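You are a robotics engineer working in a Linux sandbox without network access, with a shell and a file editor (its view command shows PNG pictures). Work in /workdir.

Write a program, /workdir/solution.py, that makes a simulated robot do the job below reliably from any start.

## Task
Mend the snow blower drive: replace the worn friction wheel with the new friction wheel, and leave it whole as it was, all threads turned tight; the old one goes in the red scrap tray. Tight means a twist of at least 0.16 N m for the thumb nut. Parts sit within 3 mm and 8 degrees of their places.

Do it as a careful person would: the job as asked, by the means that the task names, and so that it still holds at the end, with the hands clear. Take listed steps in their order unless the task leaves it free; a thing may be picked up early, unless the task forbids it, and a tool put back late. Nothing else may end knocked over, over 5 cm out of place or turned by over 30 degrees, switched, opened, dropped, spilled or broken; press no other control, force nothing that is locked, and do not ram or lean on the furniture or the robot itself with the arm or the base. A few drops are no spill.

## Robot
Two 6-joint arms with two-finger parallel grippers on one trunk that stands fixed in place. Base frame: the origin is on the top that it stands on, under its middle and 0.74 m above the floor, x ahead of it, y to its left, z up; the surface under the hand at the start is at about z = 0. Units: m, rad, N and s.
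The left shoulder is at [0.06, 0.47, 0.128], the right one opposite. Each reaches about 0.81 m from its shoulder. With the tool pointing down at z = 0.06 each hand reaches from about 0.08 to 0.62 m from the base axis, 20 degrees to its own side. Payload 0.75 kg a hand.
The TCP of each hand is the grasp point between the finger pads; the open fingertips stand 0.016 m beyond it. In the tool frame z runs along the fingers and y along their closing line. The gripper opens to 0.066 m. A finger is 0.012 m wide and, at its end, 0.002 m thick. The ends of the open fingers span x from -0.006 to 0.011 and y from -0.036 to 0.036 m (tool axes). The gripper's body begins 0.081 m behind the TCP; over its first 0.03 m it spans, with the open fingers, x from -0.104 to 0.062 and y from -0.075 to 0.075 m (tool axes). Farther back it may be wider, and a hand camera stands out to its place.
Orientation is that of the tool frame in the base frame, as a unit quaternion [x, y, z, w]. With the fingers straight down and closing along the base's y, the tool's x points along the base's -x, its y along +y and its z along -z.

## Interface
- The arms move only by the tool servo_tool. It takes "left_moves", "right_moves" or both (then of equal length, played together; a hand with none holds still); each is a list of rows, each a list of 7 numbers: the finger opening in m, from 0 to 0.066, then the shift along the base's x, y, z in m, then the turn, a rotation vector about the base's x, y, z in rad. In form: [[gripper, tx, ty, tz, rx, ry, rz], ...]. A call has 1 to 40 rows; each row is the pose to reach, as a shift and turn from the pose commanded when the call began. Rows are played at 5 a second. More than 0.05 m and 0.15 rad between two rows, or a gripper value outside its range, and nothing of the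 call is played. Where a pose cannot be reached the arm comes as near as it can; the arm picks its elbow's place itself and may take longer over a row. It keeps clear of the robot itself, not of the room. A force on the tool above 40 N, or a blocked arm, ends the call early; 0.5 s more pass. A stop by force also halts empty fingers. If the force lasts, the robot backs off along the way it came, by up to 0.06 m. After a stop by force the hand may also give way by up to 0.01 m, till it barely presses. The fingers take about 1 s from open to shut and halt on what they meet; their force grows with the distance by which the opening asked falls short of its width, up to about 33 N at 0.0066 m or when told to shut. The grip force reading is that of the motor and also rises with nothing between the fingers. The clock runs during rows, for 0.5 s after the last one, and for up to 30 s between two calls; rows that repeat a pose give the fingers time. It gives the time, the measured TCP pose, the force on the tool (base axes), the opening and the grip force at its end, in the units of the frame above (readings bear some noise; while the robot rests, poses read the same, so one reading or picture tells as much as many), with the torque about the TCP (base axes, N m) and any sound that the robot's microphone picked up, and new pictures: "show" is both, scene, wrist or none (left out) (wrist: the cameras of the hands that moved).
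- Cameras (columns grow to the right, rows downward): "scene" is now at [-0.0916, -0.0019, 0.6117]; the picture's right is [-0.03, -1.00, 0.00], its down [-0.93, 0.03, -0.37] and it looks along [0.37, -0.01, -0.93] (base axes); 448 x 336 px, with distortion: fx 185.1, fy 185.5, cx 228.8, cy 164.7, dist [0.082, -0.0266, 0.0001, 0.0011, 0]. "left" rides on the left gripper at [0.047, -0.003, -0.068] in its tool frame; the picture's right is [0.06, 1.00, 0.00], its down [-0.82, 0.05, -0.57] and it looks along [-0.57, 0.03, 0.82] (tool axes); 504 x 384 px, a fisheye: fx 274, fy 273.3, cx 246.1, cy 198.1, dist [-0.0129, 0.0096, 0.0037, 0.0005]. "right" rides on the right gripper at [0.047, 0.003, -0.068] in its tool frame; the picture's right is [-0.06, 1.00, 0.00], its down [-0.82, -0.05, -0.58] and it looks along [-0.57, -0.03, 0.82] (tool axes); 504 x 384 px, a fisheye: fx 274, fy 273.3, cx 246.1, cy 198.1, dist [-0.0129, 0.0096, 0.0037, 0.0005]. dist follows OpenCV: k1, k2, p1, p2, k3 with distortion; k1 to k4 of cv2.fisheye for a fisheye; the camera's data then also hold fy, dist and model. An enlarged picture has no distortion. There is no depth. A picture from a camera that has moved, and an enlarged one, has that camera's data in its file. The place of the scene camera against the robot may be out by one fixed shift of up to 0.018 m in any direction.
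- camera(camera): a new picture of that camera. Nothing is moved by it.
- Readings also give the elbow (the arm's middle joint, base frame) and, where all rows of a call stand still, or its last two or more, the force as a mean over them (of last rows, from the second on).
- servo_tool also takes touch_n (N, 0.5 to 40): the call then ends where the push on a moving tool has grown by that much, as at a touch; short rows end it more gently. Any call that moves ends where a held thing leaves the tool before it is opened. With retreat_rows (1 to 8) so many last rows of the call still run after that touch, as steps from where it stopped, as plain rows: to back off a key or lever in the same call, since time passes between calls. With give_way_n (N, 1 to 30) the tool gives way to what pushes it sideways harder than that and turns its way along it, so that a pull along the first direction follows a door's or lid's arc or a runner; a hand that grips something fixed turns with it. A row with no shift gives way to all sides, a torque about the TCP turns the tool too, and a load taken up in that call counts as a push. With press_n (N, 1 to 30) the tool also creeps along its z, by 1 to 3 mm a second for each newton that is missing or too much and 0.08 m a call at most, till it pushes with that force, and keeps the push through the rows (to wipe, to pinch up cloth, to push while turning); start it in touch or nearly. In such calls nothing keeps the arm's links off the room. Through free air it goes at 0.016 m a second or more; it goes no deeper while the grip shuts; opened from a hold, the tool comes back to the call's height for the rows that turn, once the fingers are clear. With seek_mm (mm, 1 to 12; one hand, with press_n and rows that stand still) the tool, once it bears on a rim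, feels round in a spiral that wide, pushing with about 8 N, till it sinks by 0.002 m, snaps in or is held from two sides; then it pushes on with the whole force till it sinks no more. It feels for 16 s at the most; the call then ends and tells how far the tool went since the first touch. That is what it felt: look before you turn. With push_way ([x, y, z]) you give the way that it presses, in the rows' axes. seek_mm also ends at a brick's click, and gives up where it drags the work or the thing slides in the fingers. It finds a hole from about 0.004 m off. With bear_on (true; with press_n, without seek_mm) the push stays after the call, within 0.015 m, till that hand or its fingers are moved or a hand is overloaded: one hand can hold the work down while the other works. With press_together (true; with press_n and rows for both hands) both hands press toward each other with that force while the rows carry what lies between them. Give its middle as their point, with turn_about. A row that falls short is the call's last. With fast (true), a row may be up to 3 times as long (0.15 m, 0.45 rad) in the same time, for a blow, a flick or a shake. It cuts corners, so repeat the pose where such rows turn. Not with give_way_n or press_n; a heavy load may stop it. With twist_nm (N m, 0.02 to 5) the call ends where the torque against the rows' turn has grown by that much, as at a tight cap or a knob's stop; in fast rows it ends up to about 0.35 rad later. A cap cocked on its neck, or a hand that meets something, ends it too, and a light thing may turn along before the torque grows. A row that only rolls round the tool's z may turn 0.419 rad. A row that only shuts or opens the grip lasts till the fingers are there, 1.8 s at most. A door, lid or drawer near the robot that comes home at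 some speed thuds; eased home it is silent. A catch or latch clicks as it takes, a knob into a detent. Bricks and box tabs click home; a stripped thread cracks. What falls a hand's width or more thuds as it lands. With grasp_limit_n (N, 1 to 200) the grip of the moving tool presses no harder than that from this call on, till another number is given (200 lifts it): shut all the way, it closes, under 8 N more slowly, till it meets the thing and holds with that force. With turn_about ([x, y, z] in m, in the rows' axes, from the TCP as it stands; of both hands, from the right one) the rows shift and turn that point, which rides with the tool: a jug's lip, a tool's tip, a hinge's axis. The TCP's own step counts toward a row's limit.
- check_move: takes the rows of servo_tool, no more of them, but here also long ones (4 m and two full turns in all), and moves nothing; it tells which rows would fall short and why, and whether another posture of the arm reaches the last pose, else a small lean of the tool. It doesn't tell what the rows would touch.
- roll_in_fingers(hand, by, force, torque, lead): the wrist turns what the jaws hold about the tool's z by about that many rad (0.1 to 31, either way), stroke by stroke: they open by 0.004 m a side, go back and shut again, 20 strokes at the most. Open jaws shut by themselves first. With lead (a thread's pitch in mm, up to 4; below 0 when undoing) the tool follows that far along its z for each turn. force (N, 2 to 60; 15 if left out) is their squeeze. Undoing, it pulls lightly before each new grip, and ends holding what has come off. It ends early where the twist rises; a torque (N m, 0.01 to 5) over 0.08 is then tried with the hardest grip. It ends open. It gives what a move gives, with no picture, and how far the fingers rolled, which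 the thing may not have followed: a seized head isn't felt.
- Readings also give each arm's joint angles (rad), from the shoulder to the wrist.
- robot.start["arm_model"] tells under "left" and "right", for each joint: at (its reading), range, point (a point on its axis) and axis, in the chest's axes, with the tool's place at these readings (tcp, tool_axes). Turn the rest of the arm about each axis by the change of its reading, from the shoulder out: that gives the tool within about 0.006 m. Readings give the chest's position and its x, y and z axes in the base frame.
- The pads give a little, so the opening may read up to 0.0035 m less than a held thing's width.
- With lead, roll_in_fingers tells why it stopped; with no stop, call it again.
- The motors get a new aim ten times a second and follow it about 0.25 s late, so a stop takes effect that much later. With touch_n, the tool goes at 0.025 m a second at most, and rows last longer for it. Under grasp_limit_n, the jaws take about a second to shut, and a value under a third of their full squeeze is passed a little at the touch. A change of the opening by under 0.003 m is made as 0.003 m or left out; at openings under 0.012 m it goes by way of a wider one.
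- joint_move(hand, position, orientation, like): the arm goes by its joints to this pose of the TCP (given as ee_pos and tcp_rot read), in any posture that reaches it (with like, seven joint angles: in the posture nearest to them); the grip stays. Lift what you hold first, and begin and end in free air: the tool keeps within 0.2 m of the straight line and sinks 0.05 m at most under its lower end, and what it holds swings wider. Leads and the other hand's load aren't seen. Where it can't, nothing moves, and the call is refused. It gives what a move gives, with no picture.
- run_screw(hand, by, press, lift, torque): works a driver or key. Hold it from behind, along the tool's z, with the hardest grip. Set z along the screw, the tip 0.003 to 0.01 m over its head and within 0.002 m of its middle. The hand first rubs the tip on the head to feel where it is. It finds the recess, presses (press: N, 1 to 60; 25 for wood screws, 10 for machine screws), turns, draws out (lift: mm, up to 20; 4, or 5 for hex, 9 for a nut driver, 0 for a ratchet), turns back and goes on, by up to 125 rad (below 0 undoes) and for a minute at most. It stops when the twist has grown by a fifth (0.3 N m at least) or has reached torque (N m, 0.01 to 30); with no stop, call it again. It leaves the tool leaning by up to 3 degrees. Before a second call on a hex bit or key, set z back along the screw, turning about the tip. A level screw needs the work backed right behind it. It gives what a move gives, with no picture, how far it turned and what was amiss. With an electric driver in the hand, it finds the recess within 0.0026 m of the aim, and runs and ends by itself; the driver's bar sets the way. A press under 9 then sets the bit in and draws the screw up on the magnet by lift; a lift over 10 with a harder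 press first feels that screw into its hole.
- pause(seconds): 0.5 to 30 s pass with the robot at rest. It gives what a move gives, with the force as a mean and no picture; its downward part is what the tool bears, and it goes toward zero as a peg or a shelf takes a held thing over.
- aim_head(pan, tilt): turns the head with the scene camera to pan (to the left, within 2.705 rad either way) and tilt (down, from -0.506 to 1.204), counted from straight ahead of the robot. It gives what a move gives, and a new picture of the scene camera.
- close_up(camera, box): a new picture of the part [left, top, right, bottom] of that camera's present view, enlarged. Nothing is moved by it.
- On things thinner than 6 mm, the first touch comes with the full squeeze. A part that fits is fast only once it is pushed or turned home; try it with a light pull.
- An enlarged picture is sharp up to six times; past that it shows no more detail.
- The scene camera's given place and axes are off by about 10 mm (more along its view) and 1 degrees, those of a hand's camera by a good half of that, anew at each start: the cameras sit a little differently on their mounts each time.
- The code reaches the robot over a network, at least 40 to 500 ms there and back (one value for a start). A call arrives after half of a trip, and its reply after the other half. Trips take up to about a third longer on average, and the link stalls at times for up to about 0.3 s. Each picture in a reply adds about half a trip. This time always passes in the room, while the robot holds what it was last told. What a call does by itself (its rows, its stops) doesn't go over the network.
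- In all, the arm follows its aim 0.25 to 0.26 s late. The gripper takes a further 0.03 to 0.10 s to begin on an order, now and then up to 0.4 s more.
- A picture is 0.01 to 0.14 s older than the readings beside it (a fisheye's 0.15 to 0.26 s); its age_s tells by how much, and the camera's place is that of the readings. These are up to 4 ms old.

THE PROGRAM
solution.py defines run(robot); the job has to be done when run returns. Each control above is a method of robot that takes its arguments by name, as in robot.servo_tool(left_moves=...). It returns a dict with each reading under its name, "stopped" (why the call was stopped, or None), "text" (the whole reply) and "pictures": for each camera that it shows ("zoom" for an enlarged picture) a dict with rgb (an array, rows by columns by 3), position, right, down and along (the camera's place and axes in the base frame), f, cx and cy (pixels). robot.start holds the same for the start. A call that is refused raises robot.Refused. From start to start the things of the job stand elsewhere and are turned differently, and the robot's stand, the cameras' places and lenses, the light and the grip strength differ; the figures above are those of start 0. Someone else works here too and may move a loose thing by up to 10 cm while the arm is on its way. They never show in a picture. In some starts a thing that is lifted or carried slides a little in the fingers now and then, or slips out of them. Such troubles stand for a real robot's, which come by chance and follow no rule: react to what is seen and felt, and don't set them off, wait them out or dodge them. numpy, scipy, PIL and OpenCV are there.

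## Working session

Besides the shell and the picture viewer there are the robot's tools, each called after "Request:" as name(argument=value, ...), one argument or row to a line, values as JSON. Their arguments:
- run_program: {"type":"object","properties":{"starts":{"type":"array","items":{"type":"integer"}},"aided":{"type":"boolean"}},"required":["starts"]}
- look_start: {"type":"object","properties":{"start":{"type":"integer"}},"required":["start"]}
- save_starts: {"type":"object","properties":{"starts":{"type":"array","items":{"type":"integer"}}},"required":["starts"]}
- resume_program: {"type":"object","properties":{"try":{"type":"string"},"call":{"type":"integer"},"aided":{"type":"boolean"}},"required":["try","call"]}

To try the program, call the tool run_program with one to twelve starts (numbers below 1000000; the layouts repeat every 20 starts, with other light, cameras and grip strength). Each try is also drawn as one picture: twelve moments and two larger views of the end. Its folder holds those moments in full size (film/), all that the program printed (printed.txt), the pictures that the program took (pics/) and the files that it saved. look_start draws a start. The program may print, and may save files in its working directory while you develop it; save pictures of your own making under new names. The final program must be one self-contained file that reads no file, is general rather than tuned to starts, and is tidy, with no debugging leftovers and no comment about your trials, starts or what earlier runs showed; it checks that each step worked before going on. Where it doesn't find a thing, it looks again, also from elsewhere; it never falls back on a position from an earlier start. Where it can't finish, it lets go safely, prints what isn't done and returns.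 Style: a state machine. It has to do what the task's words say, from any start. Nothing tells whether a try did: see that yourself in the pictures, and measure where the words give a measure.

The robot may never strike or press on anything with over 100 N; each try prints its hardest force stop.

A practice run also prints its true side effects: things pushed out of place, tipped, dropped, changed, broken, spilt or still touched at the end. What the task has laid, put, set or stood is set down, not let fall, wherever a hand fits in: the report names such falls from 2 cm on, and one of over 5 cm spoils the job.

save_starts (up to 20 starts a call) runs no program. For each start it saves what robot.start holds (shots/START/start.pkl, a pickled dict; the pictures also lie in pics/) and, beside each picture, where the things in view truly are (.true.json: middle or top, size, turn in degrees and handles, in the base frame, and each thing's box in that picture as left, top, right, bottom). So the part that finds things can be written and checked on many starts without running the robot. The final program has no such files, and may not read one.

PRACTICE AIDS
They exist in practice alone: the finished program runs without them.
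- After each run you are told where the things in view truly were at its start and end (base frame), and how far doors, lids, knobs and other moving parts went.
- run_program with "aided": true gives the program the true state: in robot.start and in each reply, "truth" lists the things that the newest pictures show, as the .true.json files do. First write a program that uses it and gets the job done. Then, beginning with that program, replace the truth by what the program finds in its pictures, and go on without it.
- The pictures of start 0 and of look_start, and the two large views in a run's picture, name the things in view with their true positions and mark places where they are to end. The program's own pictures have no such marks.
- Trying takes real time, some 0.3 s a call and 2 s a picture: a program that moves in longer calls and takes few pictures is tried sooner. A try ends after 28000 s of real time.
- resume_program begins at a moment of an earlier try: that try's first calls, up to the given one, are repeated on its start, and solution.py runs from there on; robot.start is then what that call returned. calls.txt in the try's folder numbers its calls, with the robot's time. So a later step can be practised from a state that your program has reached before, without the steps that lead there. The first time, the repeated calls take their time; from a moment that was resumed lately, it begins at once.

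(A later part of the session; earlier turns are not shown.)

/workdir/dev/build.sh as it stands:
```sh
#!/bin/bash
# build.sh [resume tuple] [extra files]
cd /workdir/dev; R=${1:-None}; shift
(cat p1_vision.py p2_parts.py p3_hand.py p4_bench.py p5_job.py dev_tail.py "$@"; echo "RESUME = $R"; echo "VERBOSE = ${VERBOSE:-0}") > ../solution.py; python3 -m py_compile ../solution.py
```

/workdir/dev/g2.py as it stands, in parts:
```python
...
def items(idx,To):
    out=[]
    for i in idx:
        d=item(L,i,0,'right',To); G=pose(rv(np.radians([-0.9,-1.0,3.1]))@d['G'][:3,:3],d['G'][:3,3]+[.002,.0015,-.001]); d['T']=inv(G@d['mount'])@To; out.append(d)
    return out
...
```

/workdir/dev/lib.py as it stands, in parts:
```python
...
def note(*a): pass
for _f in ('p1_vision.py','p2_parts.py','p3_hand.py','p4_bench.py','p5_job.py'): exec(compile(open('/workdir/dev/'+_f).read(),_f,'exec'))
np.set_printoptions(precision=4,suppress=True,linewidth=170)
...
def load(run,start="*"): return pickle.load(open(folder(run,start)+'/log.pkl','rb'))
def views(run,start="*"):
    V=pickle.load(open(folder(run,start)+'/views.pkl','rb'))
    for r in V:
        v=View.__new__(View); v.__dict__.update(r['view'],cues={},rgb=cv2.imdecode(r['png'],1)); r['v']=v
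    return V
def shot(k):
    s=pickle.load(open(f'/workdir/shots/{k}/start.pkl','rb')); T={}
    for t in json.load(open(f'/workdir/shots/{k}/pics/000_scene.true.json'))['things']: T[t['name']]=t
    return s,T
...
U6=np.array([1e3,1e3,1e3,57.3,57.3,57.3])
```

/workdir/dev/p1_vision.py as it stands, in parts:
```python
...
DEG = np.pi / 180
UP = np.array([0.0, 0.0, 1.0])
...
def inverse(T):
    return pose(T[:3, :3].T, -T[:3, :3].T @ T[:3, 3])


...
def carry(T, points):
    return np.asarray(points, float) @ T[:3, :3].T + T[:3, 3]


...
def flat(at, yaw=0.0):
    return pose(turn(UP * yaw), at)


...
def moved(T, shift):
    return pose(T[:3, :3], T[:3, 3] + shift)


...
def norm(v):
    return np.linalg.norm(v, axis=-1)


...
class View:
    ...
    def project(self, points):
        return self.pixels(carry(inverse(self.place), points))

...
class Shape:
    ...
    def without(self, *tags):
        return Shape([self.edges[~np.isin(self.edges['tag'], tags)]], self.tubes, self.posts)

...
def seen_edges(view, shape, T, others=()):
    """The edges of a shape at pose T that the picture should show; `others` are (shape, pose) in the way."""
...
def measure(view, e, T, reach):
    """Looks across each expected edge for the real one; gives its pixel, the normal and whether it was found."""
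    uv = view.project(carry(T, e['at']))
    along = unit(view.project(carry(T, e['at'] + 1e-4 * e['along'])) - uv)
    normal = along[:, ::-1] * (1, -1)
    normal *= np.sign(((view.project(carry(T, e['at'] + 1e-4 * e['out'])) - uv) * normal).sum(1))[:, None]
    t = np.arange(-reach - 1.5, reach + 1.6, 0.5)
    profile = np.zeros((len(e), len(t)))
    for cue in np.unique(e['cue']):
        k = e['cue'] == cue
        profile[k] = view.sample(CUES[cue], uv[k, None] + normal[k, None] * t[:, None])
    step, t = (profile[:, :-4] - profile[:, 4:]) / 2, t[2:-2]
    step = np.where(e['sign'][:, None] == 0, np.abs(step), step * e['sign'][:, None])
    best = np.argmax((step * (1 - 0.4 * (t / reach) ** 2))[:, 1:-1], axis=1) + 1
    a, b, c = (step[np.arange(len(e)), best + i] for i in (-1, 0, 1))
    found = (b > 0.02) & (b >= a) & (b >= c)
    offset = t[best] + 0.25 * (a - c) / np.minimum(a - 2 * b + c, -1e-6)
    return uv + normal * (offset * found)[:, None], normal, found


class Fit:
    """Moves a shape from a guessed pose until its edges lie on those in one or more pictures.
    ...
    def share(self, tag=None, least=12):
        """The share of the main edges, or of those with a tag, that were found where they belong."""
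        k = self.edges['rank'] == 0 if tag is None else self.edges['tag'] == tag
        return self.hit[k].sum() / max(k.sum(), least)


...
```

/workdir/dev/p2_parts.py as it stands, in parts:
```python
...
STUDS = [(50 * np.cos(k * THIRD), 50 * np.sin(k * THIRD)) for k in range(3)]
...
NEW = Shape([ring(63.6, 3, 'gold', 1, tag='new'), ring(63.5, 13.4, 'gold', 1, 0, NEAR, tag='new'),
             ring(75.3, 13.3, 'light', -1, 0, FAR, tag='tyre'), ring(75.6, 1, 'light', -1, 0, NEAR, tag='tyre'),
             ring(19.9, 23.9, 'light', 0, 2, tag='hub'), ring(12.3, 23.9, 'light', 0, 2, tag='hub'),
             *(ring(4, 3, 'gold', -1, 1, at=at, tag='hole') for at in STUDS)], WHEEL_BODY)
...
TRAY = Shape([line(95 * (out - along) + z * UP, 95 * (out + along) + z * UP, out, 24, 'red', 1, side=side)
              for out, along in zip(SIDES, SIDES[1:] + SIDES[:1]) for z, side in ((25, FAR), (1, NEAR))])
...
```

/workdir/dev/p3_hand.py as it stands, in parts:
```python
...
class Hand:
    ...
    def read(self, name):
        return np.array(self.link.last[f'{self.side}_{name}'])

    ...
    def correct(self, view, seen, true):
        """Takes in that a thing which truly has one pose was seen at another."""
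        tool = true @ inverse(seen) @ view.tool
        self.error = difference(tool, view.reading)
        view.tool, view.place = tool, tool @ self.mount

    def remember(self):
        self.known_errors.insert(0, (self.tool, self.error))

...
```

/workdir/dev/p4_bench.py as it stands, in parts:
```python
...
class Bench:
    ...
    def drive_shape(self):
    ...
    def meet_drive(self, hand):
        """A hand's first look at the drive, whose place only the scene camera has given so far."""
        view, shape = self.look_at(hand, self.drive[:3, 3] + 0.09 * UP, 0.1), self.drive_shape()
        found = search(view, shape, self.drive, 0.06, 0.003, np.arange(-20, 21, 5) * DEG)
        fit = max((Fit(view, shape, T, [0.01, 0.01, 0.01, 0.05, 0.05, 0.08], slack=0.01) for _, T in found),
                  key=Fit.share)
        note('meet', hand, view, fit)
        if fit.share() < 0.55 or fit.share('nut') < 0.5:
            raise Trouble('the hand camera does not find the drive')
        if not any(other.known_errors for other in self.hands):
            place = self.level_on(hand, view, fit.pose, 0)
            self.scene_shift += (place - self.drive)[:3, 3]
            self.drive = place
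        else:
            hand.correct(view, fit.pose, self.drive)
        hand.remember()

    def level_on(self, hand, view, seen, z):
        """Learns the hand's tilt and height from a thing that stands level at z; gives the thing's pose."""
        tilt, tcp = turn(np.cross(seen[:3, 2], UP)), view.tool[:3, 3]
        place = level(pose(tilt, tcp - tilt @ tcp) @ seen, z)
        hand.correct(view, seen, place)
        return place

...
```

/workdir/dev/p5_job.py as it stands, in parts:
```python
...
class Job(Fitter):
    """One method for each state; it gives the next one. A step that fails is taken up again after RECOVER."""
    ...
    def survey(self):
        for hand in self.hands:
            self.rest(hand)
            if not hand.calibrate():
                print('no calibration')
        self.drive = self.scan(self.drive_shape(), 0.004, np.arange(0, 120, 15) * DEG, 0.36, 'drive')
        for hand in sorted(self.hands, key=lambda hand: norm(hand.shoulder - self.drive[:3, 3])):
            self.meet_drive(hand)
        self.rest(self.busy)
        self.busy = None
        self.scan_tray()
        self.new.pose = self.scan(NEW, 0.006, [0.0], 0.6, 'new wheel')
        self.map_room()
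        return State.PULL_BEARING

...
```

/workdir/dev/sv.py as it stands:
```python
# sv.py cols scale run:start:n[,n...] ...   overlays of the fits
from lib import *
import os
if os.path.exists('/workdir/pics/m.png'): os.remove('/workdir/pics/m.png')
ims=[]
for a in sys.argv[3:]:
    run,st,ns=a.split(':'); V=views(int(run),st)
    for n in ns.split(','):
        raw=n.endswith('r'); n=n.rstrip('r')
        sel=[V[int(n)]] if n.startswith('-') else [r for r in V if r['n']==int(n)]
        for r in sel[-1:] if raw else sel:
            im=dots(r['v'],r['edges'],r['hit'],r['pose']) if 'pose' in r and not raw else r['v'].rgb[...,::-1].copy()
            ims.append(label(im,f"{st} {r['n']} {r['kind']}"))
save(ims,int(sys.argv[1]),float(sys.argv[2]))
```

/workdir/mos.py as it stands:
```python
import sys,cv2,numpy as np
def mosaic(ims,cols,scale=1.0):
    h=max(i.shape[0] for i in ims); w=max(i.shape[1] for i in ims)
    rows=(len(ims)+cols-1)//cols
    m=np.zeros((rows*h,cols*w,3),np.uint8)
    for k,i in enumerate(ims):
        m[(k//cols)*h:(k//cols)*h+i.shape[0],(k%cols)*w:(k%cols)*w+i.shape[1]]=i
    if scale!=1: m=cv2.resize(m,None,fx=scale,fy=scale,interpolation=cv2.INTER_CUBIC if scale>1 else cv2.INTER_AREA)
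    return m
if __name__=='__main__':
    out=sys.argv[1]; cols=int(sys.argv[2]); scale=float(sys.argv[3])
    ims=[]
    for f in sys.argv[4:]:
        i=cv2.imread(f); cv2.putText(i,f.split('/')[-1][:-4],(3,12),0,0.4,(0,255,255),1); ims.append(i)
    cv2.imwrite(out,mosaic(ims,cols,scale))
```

```bash
cd /workdir/dev; python3 - <<'E'
p=open('p4_bench.py').read()
p=p.replace('''            place = self.level_on(hand, view, fit.pose, 0)
            self.scene_shift += (place - self.drive)[:3, 3]
            self.drive = place
        else:
            hand.correct(view, fit.pose, self.drive)
        hand.remember()''','''            self.scene_shift = (fit.pose @ flat(0.15 * UP) - self.drive)[:3, 3] * (1, 1, 0)
            self.drive = moved(self.drive, self.scene_shift)
        hand.correct(view, fit.pose, self.drive)
        hand.remember()''')
p=p.replace("0.06, 0.003, np.arange(-20, 21, 5) * DEG)\n        fit = max((Fit(view, shape","0.06, 0.003, np.arange(-10, 11, 5) * DEG)\n        fit = max((Fit(view, shape")
open('p4_bench.py','w').write(p)
p=open('p5_job.py').read()
p=p.replace("np.arange(0, 120, 15) * DEG, 0.36, 'drive')","np.arange(0, 120, 15) * DEG, 0.45, 'drive')")
open('p5_job.py','w').write(p)
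E
VERBOSE=1 ./build.sh
```

```text
(no output)
```

Request:
run_program(
  starts=[0,5,8,4],
  aided=true,
)

```text
start 0: the program ran to its end; ended at 717 s after 329 calls; force stops 0; side effects: none; picture: runs/015_start0/film.png
truly, at the start (base frame, m): new friction wheel middle [0.067, -0.276, 0.012], turned 172.0 degrees; clamp plate middle [0.29, -0.1, 0.061], turned -90.0 degrees; thumb nut middle [0.34, -0.1, 0.073], turned -90.0 degrees; thumb nut middle [0.265, -0.057, 0.073], turned -90.0 degrees; thumb nut middle [0.265, -0.143, 0.073], turned -90.0 degrees; ball bearing middle [0.29, -0.1, 0.111], turned -90.0 degrees; worn friction wheel middle [0.29, -0.1, 0.062], turned -90.0 degrees; scrap top [0.28, 0.17, 0.004], turned -90.0 degrees; red scrap tray middle [0.28, 0.17, 0.013], turned -90.0 degrees; leaflet middle [0.534, 0.114, 0.133], turned -82.0 degrees
truly, at the end (base frame, m): new friction wheel middle [0.067, -0.276, 0.012], turned 172.0 degrees; clamp plate middle [0.435, -0.339, 0.008], turned -160.0 degrees; thumb nut middle [0.244, -0.263, 0.017], turned 130.0 degrees; thumb nut middle [0.415, -0.225, 0.017], turned 179.0 degrees; thumb nut middle [0.289, -0.319, 0.017], turned -151.0 degrees; ball bearing middle [0.339, -0.262, 0.006], turned -129.0 degrees; worn friction wheel middle [0.289, -0.1, 0.062], turned -90.0 degrees; scrap top [0.28, 0.17, 0.004], turned -90.0 degrees; red scrap tray middle [0.28, 0.17, 0.013], turned -90.0 degrees; leaflet middle [0.534, 0.114, 0.133], turned -82.0 degrees
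While trying to put the worn wheel in the scrap tray: the worn wheel slipped out of the fingers.
    329 servo:573 < move:604 < rise:628 < lift_off:1077 < scrap_wheel:1368 < run:1318 F[-2.1,0.6,-0.7] T[-0.14,-0.04,-0.06] w20.7 stopped in row 6 (left hand): the held thing left the tool; the comman 
Not done: put the worn wheel in the scrap tray
0:SURVEY 26:PULL_BEARIN 55:UNDO_NUTS 135:UNDO_NUTS 207:UNDO_NUTS 281:UNDO_NUTS 281:LIFT_PLATE 308:SCRAP_WHEEL 329:GIVE_UP wall 228

start 5: the program ran to its end; ended at 29 s after 18 calls; force stops 0; side effects: none; picture: runs/015_start5/film.png
truly, at the start (base frame, m): new friction wheel middle [0.147, -0.174, 0.012], turned -158.0 degrees; clamp plate middle [0.29, 0.05, 0.061], turned -90.0 degrees; thumb nut middle [0.34, 0.05, 0.073], turned -90.0 degrees; thumb nut middle [0.265, 0.093, 0.073], turned -90.0 degrees; thumb nut middle [0.265, 0.007, 0.073], turned -90.0 degrees; ball bearing middle [0.29, 0.05, 0.111], turned -90.0 degrees; worn friction wheel middle [0.29, 0.05, 0.062], turned -90.0 degrees; scrap top [0.28, 0.32, 0.004], turned -90.0 degrees; red scrap tray middle [0.28, 0.32, 0.013], turned -90.0 degrees; leaflet middle [0.552, 0.269, 0.133], turned -89.0 degrees
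truly, at the end (base frame, m): new friction wheel middle [0.147, -0.174, 0.012], turned -158.0 degrees; clamp plate middle [0.29, 0.05, 0.061], turned -90.0 degrees; thumb nut middle [0.34, 0.05, 0.073], turned -90.0 degrees; thumb nut middle [0.265, 0.093, 0.073], turned -90.0 degrees; thumb nut middle [0.265, 0.007, 0.073], turned -90.0 degrees; ball bearing middle [0.29, 0.05, 0.111], turned -90.0 degrees; worn friction wheel middle [0.29, 0.05, 0.062], turned -90.0 degrees; scrap top [0.28, 0.32, 0.004], turned -90.0 degrees; red scrap tray middle [0.28, 0.32, 0.013], turned -90.0 degrees; leaflet middle [0.552, 0.269, 0.133], turned -89.0 degrees
While trying to find the drive, the new wheel and the tray: the hand camera does not find the drive.
    18 meet_drive:851 < survey:1332 < run:1318 F[-1.7,3.3,-0.8] T[0.0,-0.01,0.03] w65.9  
Not done: find the drive, the new wheel and the tray
0:SURVEY 18:GIVE_UP wall 19

start 8: the program ran to its end; ended at 259 s after 133 calls; force stops 0; side effects: none; picture: runs/015_start8/film.png
truly, at the start (base frame, m): new friction wheel middle [0.335, -0.183, 0.012], turned -32.0 degrees; clamp plate middle [0.19, -0.05, 0.061], turned -90.0 degrees; thumb nut middle [0.24, -0.05, 0.073], turned -90.0 degrees; thumb nut middle [0.165, -0.007, 0.073], turned -90.0 degrees; thumb nut middle [0.165, -0.093, 0.073], turned -90.0 degrees; ball bearing middle [0.19, -0.05, 0.111], turned -90.0 degrees; worn friction wheel middle [0.19, -0.05, 0.062], turned -90.0 degrees; scrap top [0.18, 0.22, 0.004], turned -90.0 degrees; leaflet middle [0.425, 0.247, 0.133], turned -81.0 degrees; red scrap tray middle [0.18, 0.22, 0.013], turned -90.0 degrees
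truly, at the end (base frame, m): new friction wheel middle [0.331, -0.266, 0.012], turned -34.0 degrees; clamp plate middle [0.19, -0.05, 0.061], turned -90.0 degrees; thumb nut middle [0.246, -0.282, 0.017], turned 121.0 degrees; thumb nut middle [0.165, -0.007, 0.073], turned -90.0 degrees; thumb nut middle [0.165, -0.093, 0.073], turned -90.0 degrees; ball bearing middle [0.203, -0.218, 0.006], turned -111.0 degrees; worn friction wheel middle [0.19, -0.05, 0.062], turned -90.0 degrees; scrap top [0.18, 0.22, 0.004], turned -90.0 degrees; leaflet middle [0.425, 0.247, 0.133], turned -81.0 degrees; red scrap tray middle [0.18, 0.22, 0.013], turned -90.0 degrees
While trying to take the thumb nuts off: the thumb nut does not stand where it was put.
    133 park:1106 < undo_nuts:1353 < run:1318 F[-0.9,0.0,-1.5] T[-0.01,-0.03,-0.02] w43.2  
Not done: take the thumb nuts off
0:SURVEY 29:PULL_BEARIN 54:UNDO_NUTS 133:GIVE_UP wall 99

start 4: the program ran to its end; ended at 788 s after 368 calls; force stops 0; side effects: none; picture: runs/015_start4/film.png
truly, at the start (base frame, m): new friction wheel middle [0.192, -0.284, 0.012], turned -155.0 degrees; clamp plate middle [0.24, 0.0, 0.061], turned -90.0 degrees; thumb nut middle [0.29, 0.0, 0.073], turned -90.0 degrees; thumb nut middle [0.215, 0.043, 0.073], turned -90.0 degrees; thumb nut middle [0.215, -0.043, 0.073], turned -90.0 degrees; ball bearing middle [0.24, 0.0, 0.111], turned -90.0 degrees; worn friction wheel middle [0.24, 0.0, 0.062], turned -90.0 degrees; scrap top [0.23, 0.27, 0.004], turned -90.0 degrees; leaflet middle [0.463, 0.149, 0.133], turned -88.0 degrees; red scrap tray middle [0.23, 0.27, 0.013], turned -90.0 degrees
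truly, at the end (base frame, m): new friction wheel middle [0.192, -0.284, 0.012], turned -155.0 degrees; clamp plate middle [0.4, 0.531, 0.008], turned 60.0 degrees; thumb nut middle [0.357, -0.16, 0.017], turned -171.0 degrees; thumb nut middle [0.294, 0.486, 0.017], turned -22.0 degrees; thumb nut middle [0.324, -0.227, 0.017], turned -123.0 degrees; ball bearing middle [0.282, -0.164, 0.006], turned -142.0 degrees; worn friction wheel middle [0.231, 0.27, 0.016], turned -120.0 degrees; scrap top [0.23, 0.27, 0.004], turned -90.0 degrees; red scrap tray middle [0.23, 0.27, 0.013], turned -90.0 degrees; leaflet middle [0.463, 0.149, 0.133], turned -88.0 degrees
While trying to put the new wheel on: the new wheel is not where it was.
    368 fetch:1125 < mount_disc:1169 < fit_wheel:1374 < run:1318 F[0.2,0.0,0.8] T[-0.03,0.02,-0.02] w65.9  
Not done: put the new wheel on
0:SURVEY 31:PULL_BEARIN 60:UNDO_NUTS 144:UNDO_NUTS 219:UNDO_NUTS 295:UNDO_NUTS 295:LIFT_PLATE 333:SCRAP_WHEEL 361:FIT_WHEEL 368:GIVE_UP wall 248
```

```bash
cd /workdir/dev; for s in 0 4; do grep -vE " go | stroke " ../runs/015_start$s/notes.txt | cut -c1-170 | tail -24; echo; done; tail -6 ../runs/015_start8/notes.txt | cut -c1-170;  tail -5 ../runs/015_start5/notes.txt | cut -c1-170; python3 sv.py 2 1.5 15:5:-1 15:8:-1 15:4:-1 15:0:-1
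```

```text
281 state === UNDO_NUTS t=625 wall=195
281 state === LIFT_PLATE t=625 wall=195
281 plan clamp plate right lean 0 cost 1.7 hd 90->20 end [0.435,-0.34,0.0]
286 drive r 0.83 plate:0.83 shaft:0.62 stud:0.69 x[-0.3,0.8,-0.2,-0.3,-0.3,0.0] err[-0.7,0.1,-1.4,-0.9,-1.1,2.7] z152 hd90
288 drive r 0.82 plate:0.82 shaft:0.46 stud:0.67 x[0.5,-0.9,0.1,0.1,0.2,-0.1] err[-0.4,-0.7,-1.2,-0.6,-0.8,2.7] z114 hd90
290 clasp clamp plate [288.0,-100.6,73.5] F[1.1,1.4,5.2] T[-0.14,0.32,0.01] w51.5   [([0.29, -0.1, 0.061], -90.0, 0)]
294 held r 0.90 hole:0.70 plate:0.90 x[0.3,0.2,0.6,0.3,-0.4,-0.1] pad[-0.2,0.2,0.6] axis[0.4,0.3]
299 held r 0.86 hole:0.83 plate:0.86 x[-0.1,-0.0,-0.2,-0.2,0.4,-0.1] pad[-0.3,0.2,0.5] axis[-0.0,0.1]
303 lower [3.4,1.4,19.8,0.5,-1.5,0.1] F[0.5,-0.2,1.9] T[-0.2,-0.14,0.01] w51.5 stopped in row 10 (right hand): the force on the tool changed by as mu 
304 lower [1.7,1.1,20.0,0.3,-0.9,0.1] F[-1.0,0.3,-1.1] T[-0.03,-0.24,0.02] w51.5 stopped in row 3 (right hand): the force on the tool changed by as muc 
306 release clamp plate [434.8,-339.2,21.7] F[-0.1,-0.1,-0.2] T[0.01,-0.02,0.01] w66.1   [([0.435, -0.339, 0.008], -160.0, 0)]
308 see r 0.77 plate:0.77 x[-2.5,-0.3,-0.4,-0.1,0.4,0.0] at[433.3,-339.0,-0.4] yaw-70.1 [([0.435, -0.339, 0.008], -160.0, 0)]
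308 holes r 0.75 hole:0.89 plate:0.75 x[0.0,0.0,-0.0,-0.2,-0.1,-0.1] at[433.4,-339.0,-0.4] yaw-70.2 [([0.435, -0.339, 0.008], -160.0, 0)]
308 state === SCRAP_WHEEL t=675 wall=215
308 plan worn wheel left lean 21 cost 2.3 hd -70->-50 end [0.29,0.173,0.004]
313 tray l 0.95  x[2.1,1.0,0.4,-0.2,-0.1,-0.5] 
313 plan worn wheel left lean 21 cost 2.4 hd -70->-50 end [0.28,0.168,0.004]
320 drive l 0.66 hub:0.45 shaft:0.46 stud:0.81 worn:0.66 x[-0.2,0.0,-0.1,-0.2,0.0,0.0] err[-0.8,-1.1,1.8,-0.9,1.3,-0.5] z158 hd-70
320 drive l 0.61 hub:0.56 shaft:0.46 stud:0.77 worn:0.61 x[-0.3,-0.3,-0.1,-0.0,-0.0,0.1] err[-0.8,-1.1,1.8,-0.9,1.3,-0.5] z158 hd-70
322 drive l 0.83 hub:0.65 shaft:0.29 stud:0.76 worn:0.83 x[-0.0,-0.1,-0.0,0.1,-0.1,0.1] err[-0.5,-0.8,1.9,-0.9,1.3,-0.6] z113 hd-70
328 clasp worn wheel [287.3,-99.9,74.7] F[0.3,1.3,0.6] T[-0.01,0.0,0.0] w39.6   [([0.29, -0.101, 0.062], -90.0, 0)]
329 trouble the worn wheel slipped out of the fingers
329 trouble [('new frict', [0.067, -0.276, 0.012], 0), ('clamp pla', [0.435, -0.339, 0.008], 0), ('thumb nut', [0.244, -0.263, 0.017], 0), ('thumb nut', [0.415, -0.225, 0
329 state === GIVE_UP t=717 wall=228

326 held l 0.82 hole:0.74 plate:0.82 x[0.2,0.1,0.0,0.1,-0.2,-0.0] pad[0.4,0.3,0.8] axis[0.9,0.1]
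328 lower [0.0,-0.2,19.9,0.1,0.0,-0.1] F[1.6,1.3,1.3] T[0.19,0.08,-0.01] w51.5 stopped in row 8 (left hand): the force on the tool changed by as much 
329 lower [0.0,-0.3,19.9,0.1,-0.1,-0.1] F[1.0,0.7,3.2] T[0.16,0.13,-0.03] w51.5 stopped in row 3 (left hand): the force on the tool changed by as much 
331 release clamp plate [398.4,530.1,21.4] F[0.6,-0.2,0.3] T[-0.01,0.01,0.03] w65.9   [([0.4, 0.531, 0.008], 60.0, 0)]
333 see l 0.66 plate:0.66 x[1.4,1.1,-0.1,0.1,-0.3,-0.0] at[398.3,529.5,-0.1] yaw150.6 [([0.4, 0.531, 0.008], 60.0, 0)]
333 holes l 0.66 hole:0.82 plate:0.66 x[-0.0,0.0,0.0,-0.1,-0.1,0.3] at[398.3,529.4,-0.1] yaw150.9 [([0.4, 0.531, 0.008], 60.0, 0)]
333 state === SCRAP_WHEEL t=722 wall=225
333 plan worn wheel left lean 0 cost 1.8 hd -70->-90 end [0.222,0.271,0.004]
337 tray l 0.96  x[0.9,-0.9,-3.8,0.0,0.1,0.8] 
337 plan worn wheel left lean 0 cost 2.0 hd -70->-100 end [0.229,0.27,0.004]
340 drive l 0.80 hub:0.57 shaft:0.62 stud:0.83 worn:0.80 x[-0.8,0.5,0.0,-0.1,-0.3,0.2] err[-1.4,1.3,-3.7,0.3,0.0,3.2] z153 hd-70
343 drive l 0.72 hub:0.38 shaft:0.71 stud:0.75 worn:0.72 x[-0.1,0.1,-0.1,-0.2,-0.2,-0.0] err[-0.6,0.8,-3.8,0.5,0.3,3.0] z108 hd-70
345 clasp worn wheel [239.2,-0.9,72.8] F[0.0,1.9,2.8] T[-0.08,-0.14,0.12] w39.7   [([0.241, 0.0, 0.062], -90.0, 0)]
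349 held l 0.79 hub:0.59 worn:0.79 x[-0.0,0.1,-0.0,0.2,-0.2,-0.0] pad[-0.5,0.2,-2.2] axis[0.2,0.2]
354 held l 0.78 hub:0.82 worn:0.78 x[0.1,-0.1,0.0,-0.0,-0.0,0.0] pad[-0.4,0.1,-2.2] axis[0.3,0.2]
357 lower [1.0,-1.8,22.4,-0.4,-0.2,-0.1] F[1.9,-1.7,-0.2] T[-0.04,-0.11,0.01] w39.7 stopped in row 8 (left hand): the force on the tool changed by as much 
358 lower [1.0,-1.8,22.3,-0.5,-0.3,-0.2] F[0.5,-0.4,-0.3] T[-0.13,-0.18,-0.01] w39.7 stopped in row 3 (left hand): the force on the tool changed by as much 
360 release worn wheel [228.5,270.1,27.2] F[0.7,-0.8,-1.1] T[0.02,0.05,-0.02] w57.6   [([0.231, 0.27, 0.016], -120.0, 0)]
361 state === FIT_WHEEL t=773 wall=244
361 plan new wheel right lean 0 cost 2.5 hd 100->101 end [0.239,0.0,0.05]
368 see r 0.60 hub:0.45 new:0.31 tyre:0.96 x[0.5,0.1,-1.2,0.0,0.1,-0.0] at[193.8,-284.9,-1.2] yaw0.1 [([0.192, -0.284, 0.012], -155.0, 0)]
368 trouble the new wheel is not where it was
368 trouble [('new frict', [0.192, -0.284, 0.012], 0), ('clamp pla', [0.4, 0.531, 0.008], 0), ('thumb nut', [0.357, -0.16, 0.017], 0), ('thumb nut', [0.294, 0.486, 0.017]
368 state === GIVE_UP t=787 wall=248

129 lower [2.2,-0.1,20.6,-0.1,-0.0,-0.5] F[1.3,0.8,0.3] T[0.02,-0.04,0.03] w25.4 stopped in row 3 (right hand): the force on the tool changed by as muc 
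131 release thumb nut [248.4,-279.8,35.5] F[0.7,1.7,-0.1] T[-0.04,0.05,0.0] w43.2   [([0.246, -0.282, 0.017], 121.0, 0)]
133 see r 0.60 foot:0.08 nut:0.60 post:0.71 x[0.7,1.7,0.7,0.1,0.0,0.0] at[246.2,-282.3,0.7] yaw-179.6 [([0.246, -0.282, 0.017], 121.0, 0)]
133 trouble the thumb nut does not stand where it was put
133 trouble [('new frict', [0.331, -0.266, 0.012], 0), ('clamp pla', [0.19, -0.05, 0.061], 0), ('thumb nut', [0.246, -0.282, 0.017], 0), ('thumb nut', [0.165, -0.007, 0.0
133 state === GIVE_UP t=259 wall=99
17 go l [280.0,35.0,190.0] tries 1 miss [-0.1,-0.8,1.9,-0.0,-0.3,0.1] F[-1.7,3.3,-0.8] T[0.0,-0.01,0.03] w65.9  
18 meet l 0.65 bearing:0.78 foot:0.20 nut:0.46 plate:0.80 post:0.49 shaft:0.71 x[0.6,2.3,2.6,0.1,-0.7,-0.6] err[0.0,0.0,0.0,0.0,0.0,0.0] z188 hd-63
18 trouble the hand camera does not find the drive
18 trouble [('new frict', [0.147, -0.174, 0.012], 0), ('clamp pla', [0.29, 0.05, 0.061], 0), ('thumb nut', [0.34, 0.05, 0.073], 0), ('thumb nut', [0.265, 0.093, 0.073], 0
18 state === GIVE_UP t=29 wall=19
```

View /workdir/pics/m.png

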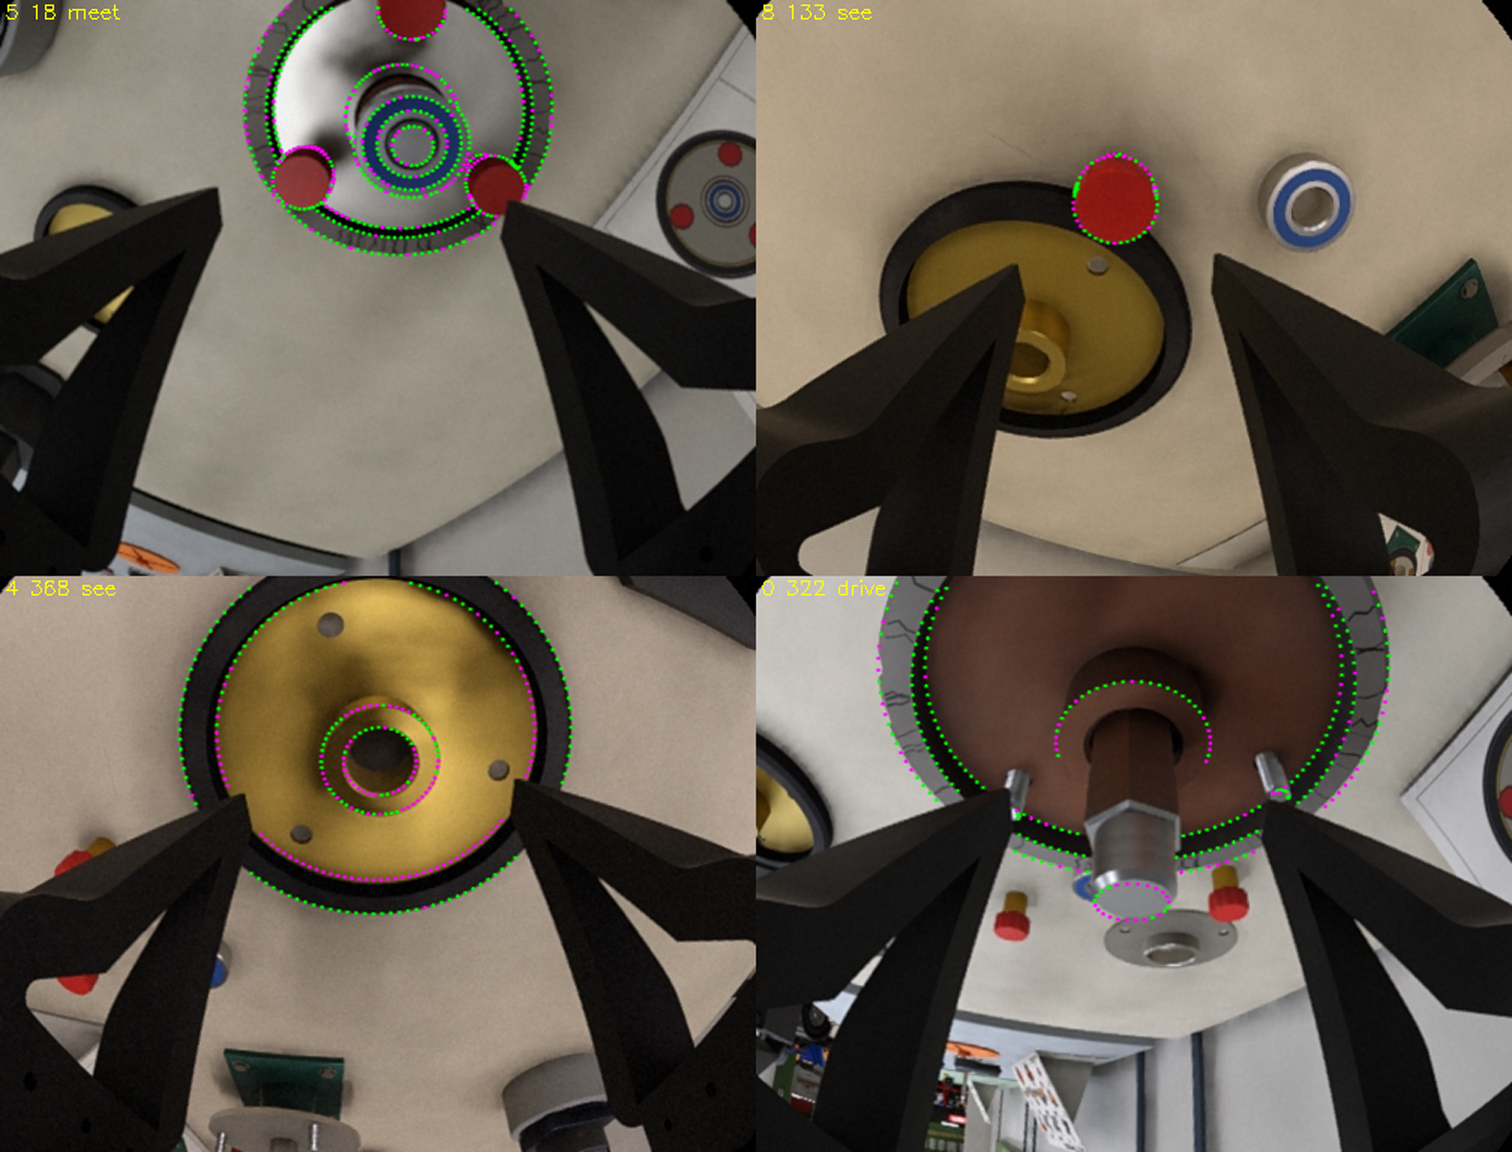

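```bash
cd /workdir/dev; cat > resid.py <<'E'
from lib import *
res={}
for a in sys.argv[1:]:
    run,st=a.split(':')
    for r in views(int(run),st):
        if 'pose' not in r or r['kind']=='tray': continue
        v=r['v']; e=r['edges']; P=r['pose']
        if r['kind'] in('drive','meet') and r['drive'] is not None and norm((v.tool-inverse(np.eye(4))@v.tool)[:3,3])>1: continue
        uv,n,found=measure(v,e,P,4); p0=v.project(carry(P,e['at'])); d=((uv-p0)*n).sum(1)
        k=((v.project(carry(P,e['at']+1e-3*e['out']))-p0)*n).sum(1)
        for i in range(len(e)):
            c=e['at'][i]*1e3; tag=str(e['tag'][i])
            if tag=='post': continue
            rad=min(norm(c[:2]-np.array(s)) for s in STUDS+[(0,0)]) if tag in('nut','foot','hole','stud') else norm(c[:2])
            near=(carry(inverse(P),v.place[:3,3])-e['at'][i])@e['out'][i]>0
            res.setdefault((r['kind'] if r['kind'] in('held',) else 'drive' if r['kind'] in('drive','meet') else 'see',tag,float(round(rad,1)),int(round(c[2])),'N' if near else 'F'),[]).append((d[i]/k[i] if found[i] else np.nan,r['hit'][i]))
for k,x in sorted(res.items()):
    x=np.array(x)
    if len(x)>40: m=np.nanmedian(x[:,0]); print(*k,len(x),'%.2f +-%.2f found %.2f hit %.2f'%(m,np.nanmedian(np.abs(x[:,0]-m))*1.5,np.isfinite(x[:,0]).mean(),x[:,1].mean()))
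E
python3 resid.py 15:0 15:4 15:8 15:5; python3 - <<'E'
from lib import *
L=load(15,8); last=None
for i,(n,k,o) in enumerate(L):
    t=[x['centre'] for x in o.get('truth',[]) if x['name']=='new friction wheel']
    if t and t!=last: print(i,n,t,o.get('right_ee_pos'),o.get('time')); last=t
for i in range(120,132): print(i,L[i][0],L[i][2].get('right_ee_pos'),L[i][2].get('right_width'),[x['centre'] for x in L[i][2].get('truth',[]) if x['name']=='new friction wheel'])
L=load(15,0)
for i in (327,328,329): print(L[i][1] if i==329 else '',L[i][2]['left_ee_pos'],L[i][2]['stopped'],L[i][2]['text'].split('\n')[-2:])
E
```

```text
drive  20.0 116 F 601 -0.07 +-0.31 found 0.75 hit 0.66
drive  25.6 68 F 847 -0.12 +-0.77 found 0.64 hit 0.63
drive  25.6 68 N 915 -0.07 +-0.51 found 0.84 hit 0.69
drive  63.4 63 F 3012 0.05 +-0.17 found 0.96 hit 0.89
drive  73.9 63 F 3067 -0.05 +-1.00 found 0.87 hit 0.52
drive bearing 12.0 117 F 328 -0.03 +-0.13 found 0.92 hit 0.71
drive bearing 12.0 117 N 248 -0.01 +-0.10 found 0.93 hit 0.78
drive bearing 16.9 117 F 51 0.05 +-0.09 found 0.92 hit 0.84
drive bearing 17.0 117 F 432 0.05 +-0.11 found 0.95 hit 0.73
drive bearing 17.0 117 N 304 -0.01 +-0.12 found 0.91 hit 0.75
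drive foot 8.0 56 N 505 0.43 +-0.51 found 0.73 hit 0.47
drive hub 20.0 73 F 83 -0.18 +-0.80 found 0.46 hit 0.27
drive hub 20.0 73 N 117 -0.12 +-0.20 found 0.90 hit 0.70
drive nut 12.8 76 F 143 0.13 +-0.37 found 0.82 hit 0.52
drive nut 12.8 76 N 989 -0.03 +-0.38 found 0.82 hit 0.57
drive nut 12.8 88 F 1250 -0.18 +-0.26 found 0.87 hit 0.64
drive nut 12.9 76 N 136 0.01 +-0.33 found 0.85 hit 0.60
drive nut 12.9 88 F 315 -0.25 +-0.31 found 0.85 hit 0.63
drive plate 61.5 56 F 2561 0.02 +-0.17 found 0.96 hit 0.87
drive plate 61.5 56 N 512 -0.12 +-0.18 found 0.92 hit 0.81
drive shaft 7.0 119 F 350 0.06 +-0.24 found 0.86 hit 0.68
drive shaft 7.0 119 N 298 0.31 +-0.40 found 0.71 hit 0.59
drive stud 3.0 70 F 411 0.12 +-0.34 found 0.83 hit 0.70
drive stud 3.0 70 N 398 0.14 +-0.46 found 0.91 hit 0.72
drive worn 63.6 53 F 437 -0.09 +-0.21 found 0.89 hit 0.73
held  20.0 12 F 146 -0.16 +-0.13 found 0.94 hit 0.86
held  21.5 16 F 170 0.43 +-0.44 found 0.76 hit 0.39
held  21.5 16 N 86 0.10 +-0.34 found 0.80 hit 0.64
held  25.6 16 F 140 0.15 +-0.25 found 0.79 hit 0.78
held  25.6 16 N 93 0.05 +-0.42 found 0.91 hit 0.74
held  63.4 13 F 150 0.17 +-0.14 found 0.96 hit 0.86
held  73.9 13 F 129 -0.56 +-0.54 found 0.84 hit 0.69
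held bearing 12.0 12 F 124 -0.04 +-0.10 found 0.98 hit 0.87
held bearing 12.0 12 N 92 -0.12 +-0.05 found 0.90 hit 0.85
held bearing 17.0 12 F 135 0.14 +-0.11 found 0.90 hit 0.79
held bearing 17.0 12 N 114 0.07 +-0.05 found 0.94 hit 0.89
held foot 8.0 0 N 231 0.06 +-0.19 found 0.83 hit 0.71
held hole 4.4 3 F 118 -0.01 +-0.26 found 0.91 hit 0.80
held hole 4.4 3 N 112 0.17 +-0.27 found 0.84 hit 0.75
held nut 12.8 20 N 331 -0.02 +-0.26 found 0.80 hit 0.53
held nut 12.8 32 F 369 -0.00 +-0.19 found 0.83 hit 0.69
held plate 61.5 3 F 306 -0.04 +-0.12 found 0.90 hit 0.86
held worn 63.6 3 F 156 -0.15 +-0.12 found 0.87 hit 0.79
see  20.0 12 F 117 -0.26 +-0.37 found 0.86 hit 0.62
see  21.5 16 F 172 -0.72 +-0.73 found 0.86 hit 0.37
see  21.5 16 N 84 0.10 +-0.30 found 0.93 hit 0.75
see  25.6 16 F 216 -0.00 +-0.23 found 0.83 hit 0.82
see  25.6 16 N 88 0.41 +-0.72 found 0.80 hit 0.77
see bearing 12.0 12 F 63 -0.05 +-0.05 found 0.98 hit 0.87
see bearing 12.0 12 N 45 -0.08 +-0.05 found 0.93 hit 0.84
see bearing 17.0 12 F 83 0.14 +-0.09 found 0.92 hit 0.70
see bearing 17.0 12 N 55 0.08 +-0.06 found 0.98 hit 0.80
see hole 4.4 3 F 80 0.24 +-0.13 found 0.96 hit 0.85
see hole 4.4 3 N 64 0.23 +-0.16 found 0.92 hit 0.86
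see new 63.6 3 F 101 0.87 +-0.81 found 0.66 hit 0.31
see nut 12.8 20 N 107 -0.08 +-0.32 found 0.82 hit 0.57
see nut 12.8 32 F 159 -0.05 +-0.19 found 0.87 hit 0.73
see plate 61.5 3 F 413 -0.01 +-0.14 found 0.77 hit 0.71
see tyre 75.3 13 F 81 -0.08 +-0.16 found 0.95 hit 0.96
0 start [[0.335, -0.183, 0.012]] [0.285, -0.2105, 0.2978] 0.0
68 servo_tool [[0.327, -0.267, 0.012]] [0.2374, -0.0528, 0.089] 116.2
127 servo_tool [[0.328, -0.267, 0.012]] [0.2441, -0.2825, 0.0445] 251.0
128 servo_tool [[0.331, -0.266, 0.012]] [0.2484, -0.2812, 0.0361] 253.0
120 servo_tool [0.2431, -0.1622, 0.1809] 0.0254 [[0.327, -0.267, 0.012]]
121 servo_tool [0.2448, -0.1994, 0.1794] 0.0254 [[0.327, -0.267, 0.012]]
122 servo_tool [0.246, -0.2358, 0.1761] 0.0254 [[0.327, -0.267, 0.012]]
123 servo_tool [0.2474, -0.2806, 0.1722] 0.0254 [[0.327, -0.267, 0.012]]
124 servo_tool [0.2461, -0.2822, 0.0738] 0.0254 [[0.327, -0.267, 0.012]]
125 camera None None [[0.327, -0.267, 0.012]]
126 servo_tool [0.2466, -0.2805, 0.0503] 0.0254 [[0.327, -0.267, 0.012]]
127 servo_tool [0.2441, -0.2825, 0.0445] 0.0254 [[0.328, -0.267, 0.012]]
128 servo_tool [0.2484, -0.2812, 0.0361] 0.0254 [[0.331, -0.266, 0.012]]
129 servo_tool [0.2486, -0.2809, 0.0361] 0.0254 [[0.331, -0.266, 0.012]]
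130 servo_tool [0.2475, -0.2822, 0.0367] 0.0254 [[0.331, -0.266, 0.012]]
131 servo_tool [0.2481, -0.2818, 0.0375] 0.0432 [[0.331, -0.266, 0.012]]
 [0.2867, -0.0991, 0.0725] None ['chest axes: [[1.0, 0.0, 0.0], [0.0, 1.0, 0.0], [0.0, 0.0, 1.0]]', 'head pan, tilt: [-0.028, 1.196]']
 [0.2878, -0.0993, 0.0728] None ['chest axes: [[1.0, 0.0, 0.0], [0.0, 1.0, 0.0], [0.0, 0.0, 1.0]]', 'head pan, tilt: [-0.028, 1.196]']
{'left_moves': [[0.0, 0.00011045010294909505, -0.0006409203735209833, 0.007050252255855614, -0.002589439734272204, -0.00023509056902951893, 7.2128574134277e-05], [0.0, 0.0002209002058981901, -0.0012818407470419665, 0.014100504511711229, -0.005178879468544364, -0.0004701811380590281, 0.0001442571482685651], [0.0, 0.00033135030884728515, -0.0019227611205629496, 0.02115075676756684, -0.007768319202816523, -0.0007052717070885512, 0.00021638572240287752], [0.0, 0.0004418004117963802, -0.002563681494083933, 0.028201009023422458, -0.010357758937088601, -0.0009403622761180603, 0.0002885142965371942], [0.0, 0.0004418004117963802, -0.002563681494083933, 0.034044864994186165, -0.010357758937088601, -0.0009403622761180881, 0.00028851429653717337], [0.0, 0.0004418004117963802, -0.002563681494083933, 0.034044864994186165, -0.010357758937088601, -0.0009403622761180881, 0.00028851429653717337]]} [0.2888, -0.1022, 0.0986] stopped in row 6 (left hand): the held thing left the tool; the commanded pose is now the measured one ['head pan, tilt: [-0.028, 1.196]', 'stopped in row 6 (left hand): the held thing left the tool; the commanded pose is now the measured one']
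```

```bash
cd /workdir/dev; python3 - <<'E'
p=open('p1_vision.py').read()
p=p.replace('''    best = np.argmax((step * (1 - 0.4 * (t / reach) ** 2))[:, 1:-1], axis=1) + 1
    a, b, c = (step[np.arange(len(e)), best + i] for i in (-1, 0, 1))
''','''    peak = (step[:, 1:-1] >= step[:, :-2]) & (step[:, 1:-1] >= step[:, 2:])
    best = np.argmax((step * (1 - 0.4 * (t / reach) ** 2))[:, 1:-1] * peak, axis=1) + 1
    a, b, c = (step[np.arange(len(e)), best + i] for i in (-1, 0, 1))
''')
p=p.replace("t = np.arange(-reach - 1.5, reach + 1.6, 0.5)","t = np.arange(-int(2 * reach) - 3, int(2 * reach) + 4) / 2")
open('p1_vision.py','w').write(p)
E
cat >> lib.py <<'E'
class Fake:
    Refused=Exception
    def __init__(s,st): s.start=st
_J=[]
def shape_of(r):
    if not _J: _J.append(Job(Fake(shot(0)[0])))
    j=_J[0]
    for q,(s,ra) in zip(j.parts,r['states']): q.state,q.raised=s,ra
    if r['kind'] in('drive','meet'): return j.drive_shape()
    if r['kind']=='tray': return TRAY
    s=j.parts[r['part']].shape
    return s.without('hole') if r['kind']=='see' else s
E
python3 - <<'E'
p=open('/workdir/dev/resid.py').read()
p=p.replace("v=r['v']; e=r['edges']; P=r['pose']","v=r['v']; f=Fit(v,shape_of(r),r['pose'],[.002,.002,.002,.02,.02,.02],slack=0.002); e=f.edges; P=f.pose; r['hit']=f.hit; SH.setdefault((r['kind'],r['part']),[]).append(f.share())")
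p=p.replace("res={}","res={}; SH={}")+"\nfor k,x in SH.items(): print(k,np.round(np.percentile(x,[0,10,50]),2),len(x))\n"
open('/workdir/dev/resid.py','w').write(p)
E
python3 resid.py 15:0 15:4 15:8 15:5 | grep -v "^held b\|^see b\|^drive b"
```

```text
drive  20.0 116 F 601 -0.08 +-0.36 found 0.97 hit 0.82
drive  25.6 68 F 844 -0.26 +-0.87 found 0.92 hit 0.86
drive  25.6 68 N 919 -0.07 +-0.63 found 0.99 hit 0.92
drive  63.4 63 F 3016 0.06 +-0.19 found 1.00 hit 1.00
drive  73.9 63 F 3066 -0.02 +-1.05 found 1.00 hit 0.81
drive foot 8.0 56 N 506 0.43 +-0.48 found 0.93 hit 0.80
drive hub 20.0 73 F 86 -0.04 +-0.69 found 0.50 hit 0.35
drive hub 20.0 73 N 117 -0.19 +-0.20 found 0.97 hit 0.93
drive nut 12.8 76 F 140 0.17 +-0.40 found 1.00 hit 0.97
drive nut 12.8 76 N 990 -0.08 +-0.40 found 0.99 hit 0.95
drive nut 12.8 88 F 1250 -0.18 +-0.28 found 1.00 hit 1.00
drive nut 12.9 76 N 137 -0.05 +-0.37 found 1.00 hit 0.99
drive nut 12.9 88 F 314 -0.29 +-0.30 found 1.00 hit 1.00
drive plate 61.5 56 F 2561 0.03 +-0.18 found 1.00 hit 0.99
drive plate 61.5 56 N 513 -0.16 +-0.22 found 0.99 hit 0.90
drive shaft 7.0 119 F 350 0.08 +-0.26 found 0.98 hit 0.91
drive shaft 7.0 119 N 298 0.28 +-0.41 found 0.98 hit 0.84
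drive stud 3.0 70 F 413 0.15 +-0.39 found 0.98 hit 0.92
drive stud 3.0 70 N 397 0.15 +-0.46 found 1.00 hit 0.92
drive worn 63.6 53 F 438 -0.08 +-0.22 found 0.93 hit 0.94
held  20.0 12 F 146 -0.17 +-0.12 found 1.00 hit 0.99
held  21.5 16 F 169 0.41 +-0.48 found 0.99 hit 0.74
held  21.5 16 N 87 0.15 +-0.41 found 0.93 hit 0.85
held  25.6 16 F 141 0.15 +-0.23 found 0.96 hit 0.94
held  25.6 16 N 92 0.07 +-0.41 found 0.99 hit 0.91
held  63.4 13 F 150 0.18 +-0.15 found 1.00 hit 1.00
held  73.9 13 F 129 -0.60 +-0.61 found 0.99 hit 0.89
held foot 8.0 0 N 234 0.03 +-0.18 found 0.90 hit 0.89
held hole 4.4 3 F 118 -0.05 +-0.24 found 0.97 hit 0.95
held hole 4.4 3 N 113 0.20 +-0.32 found 0.96 hit 0.83
held nut 12.8 20 N 332 0.01 +-0.34 found 1.00 hit 1.00
held nut 12.8 32 F 367 -0.02 +-0.22 found 1.00 hit 1.00
held plate 61.5 3 F 306 -0.04 +-0.14 found 0.92 hit 0.92
held worn 63.6 3 F 156 -0.14 +-0.14 found 0.99 hit 0.99
see  20.0 12 F 117 -0.25 +-0.35 found 0.98 hit 0.86
see  21.5 16 F 173 -0.74 +-0.66 found 1.00 hit 0.71
see  21.5 16 N 83 0.10 +-0.30 found 1.00 hit 1.00
see  25.6 16 F 217 0.03 +-0.21 found 0.97 hit 0.97
see  25.6 16 N 87 0.42 +-0.82 found 0.94 hit 0.86
see hole 4.4 3 F 80 0.25 +-0.13 found 1.00 hit 1.00
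see hole 4.4 3 N 64 0.25 +-0.15 found 1.00 hit 1.00
see new 63.6 3 F 100 1.06 +-1.29 found 1.00 hit 0.46
see nut 12.8 20 N 108 -0.09 +-0.36 found 1.00 hit 0.99
see nut 12.8 32 F 158 -0.04 +-0.19 found 1.00 hit 1.00
see plate 61.5 3 F 413 -0.01 +-0.15 found 0.83 hit 0.81
see tyre 75.3 13 F 82 -0.15 +-0.23 found 1.00 hit 1.00
('meet', None) [0.95 0.96 0.99] 7
('drive', None) [0.89 0.94 0.98] 34
('held', 0) [1. 1. 1.] 6
('see', 0) [1. 1. 1.] 3
('held', 1) [1. 1. 1.] 11
('see', 1) [0.98 0.98 1.  ] 3
('held', 2) [1. 1. 1.] 6
('see', 2) [1. 1. 1.] 2
('held', 3) [1. 1. 1.] 8
('see', 3) [1. 1. 1.] 2
('held', 4) [0.85 0.88 0.93] 4
('see', 4) [0.71 0.73 0.82] 2
('holes', 4) [0.71 0.73 0.82] 2
('held', 5) [0.97 0.98 0.99] 2
('see', 6) [0.7 0.7 0.7] 1
```

```bash
cd /workdir/dev; rm -f ../pics/m.png; python3 - <<'E'
from lib import *
r=views(15,4)[-1]; v=r['v']
im=v.rgb[...,::-1].copy(); S=4
big=cv2.resize(im,None,fx=S,fy=S,interpolation=cv2.INTER_CUBIC)
f=Fit(v,NEW.without('new','hole'),r['pose'],[.002,.002,.002,.02,.02,.02],slack=0.002)
for u in v.project(carry(f.pose,seen_edges(v,NEW.without('hole'),f.pose)['at'])): cv2.circle(big,tuple(np.round((u+.5)*S-.5).astype(int)),1,(255,0,255),-1)
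big=(255*(big/255.)**0.7).astype(np.uint8)
cv2.imwrite('/workdir/pics/m.png',big[0:960,440:1560]); print(f.x*U6)
E
```

```text
[-0.5439  0.4702  0.0382 -0.5351 -0.957  -0.002 ]
```

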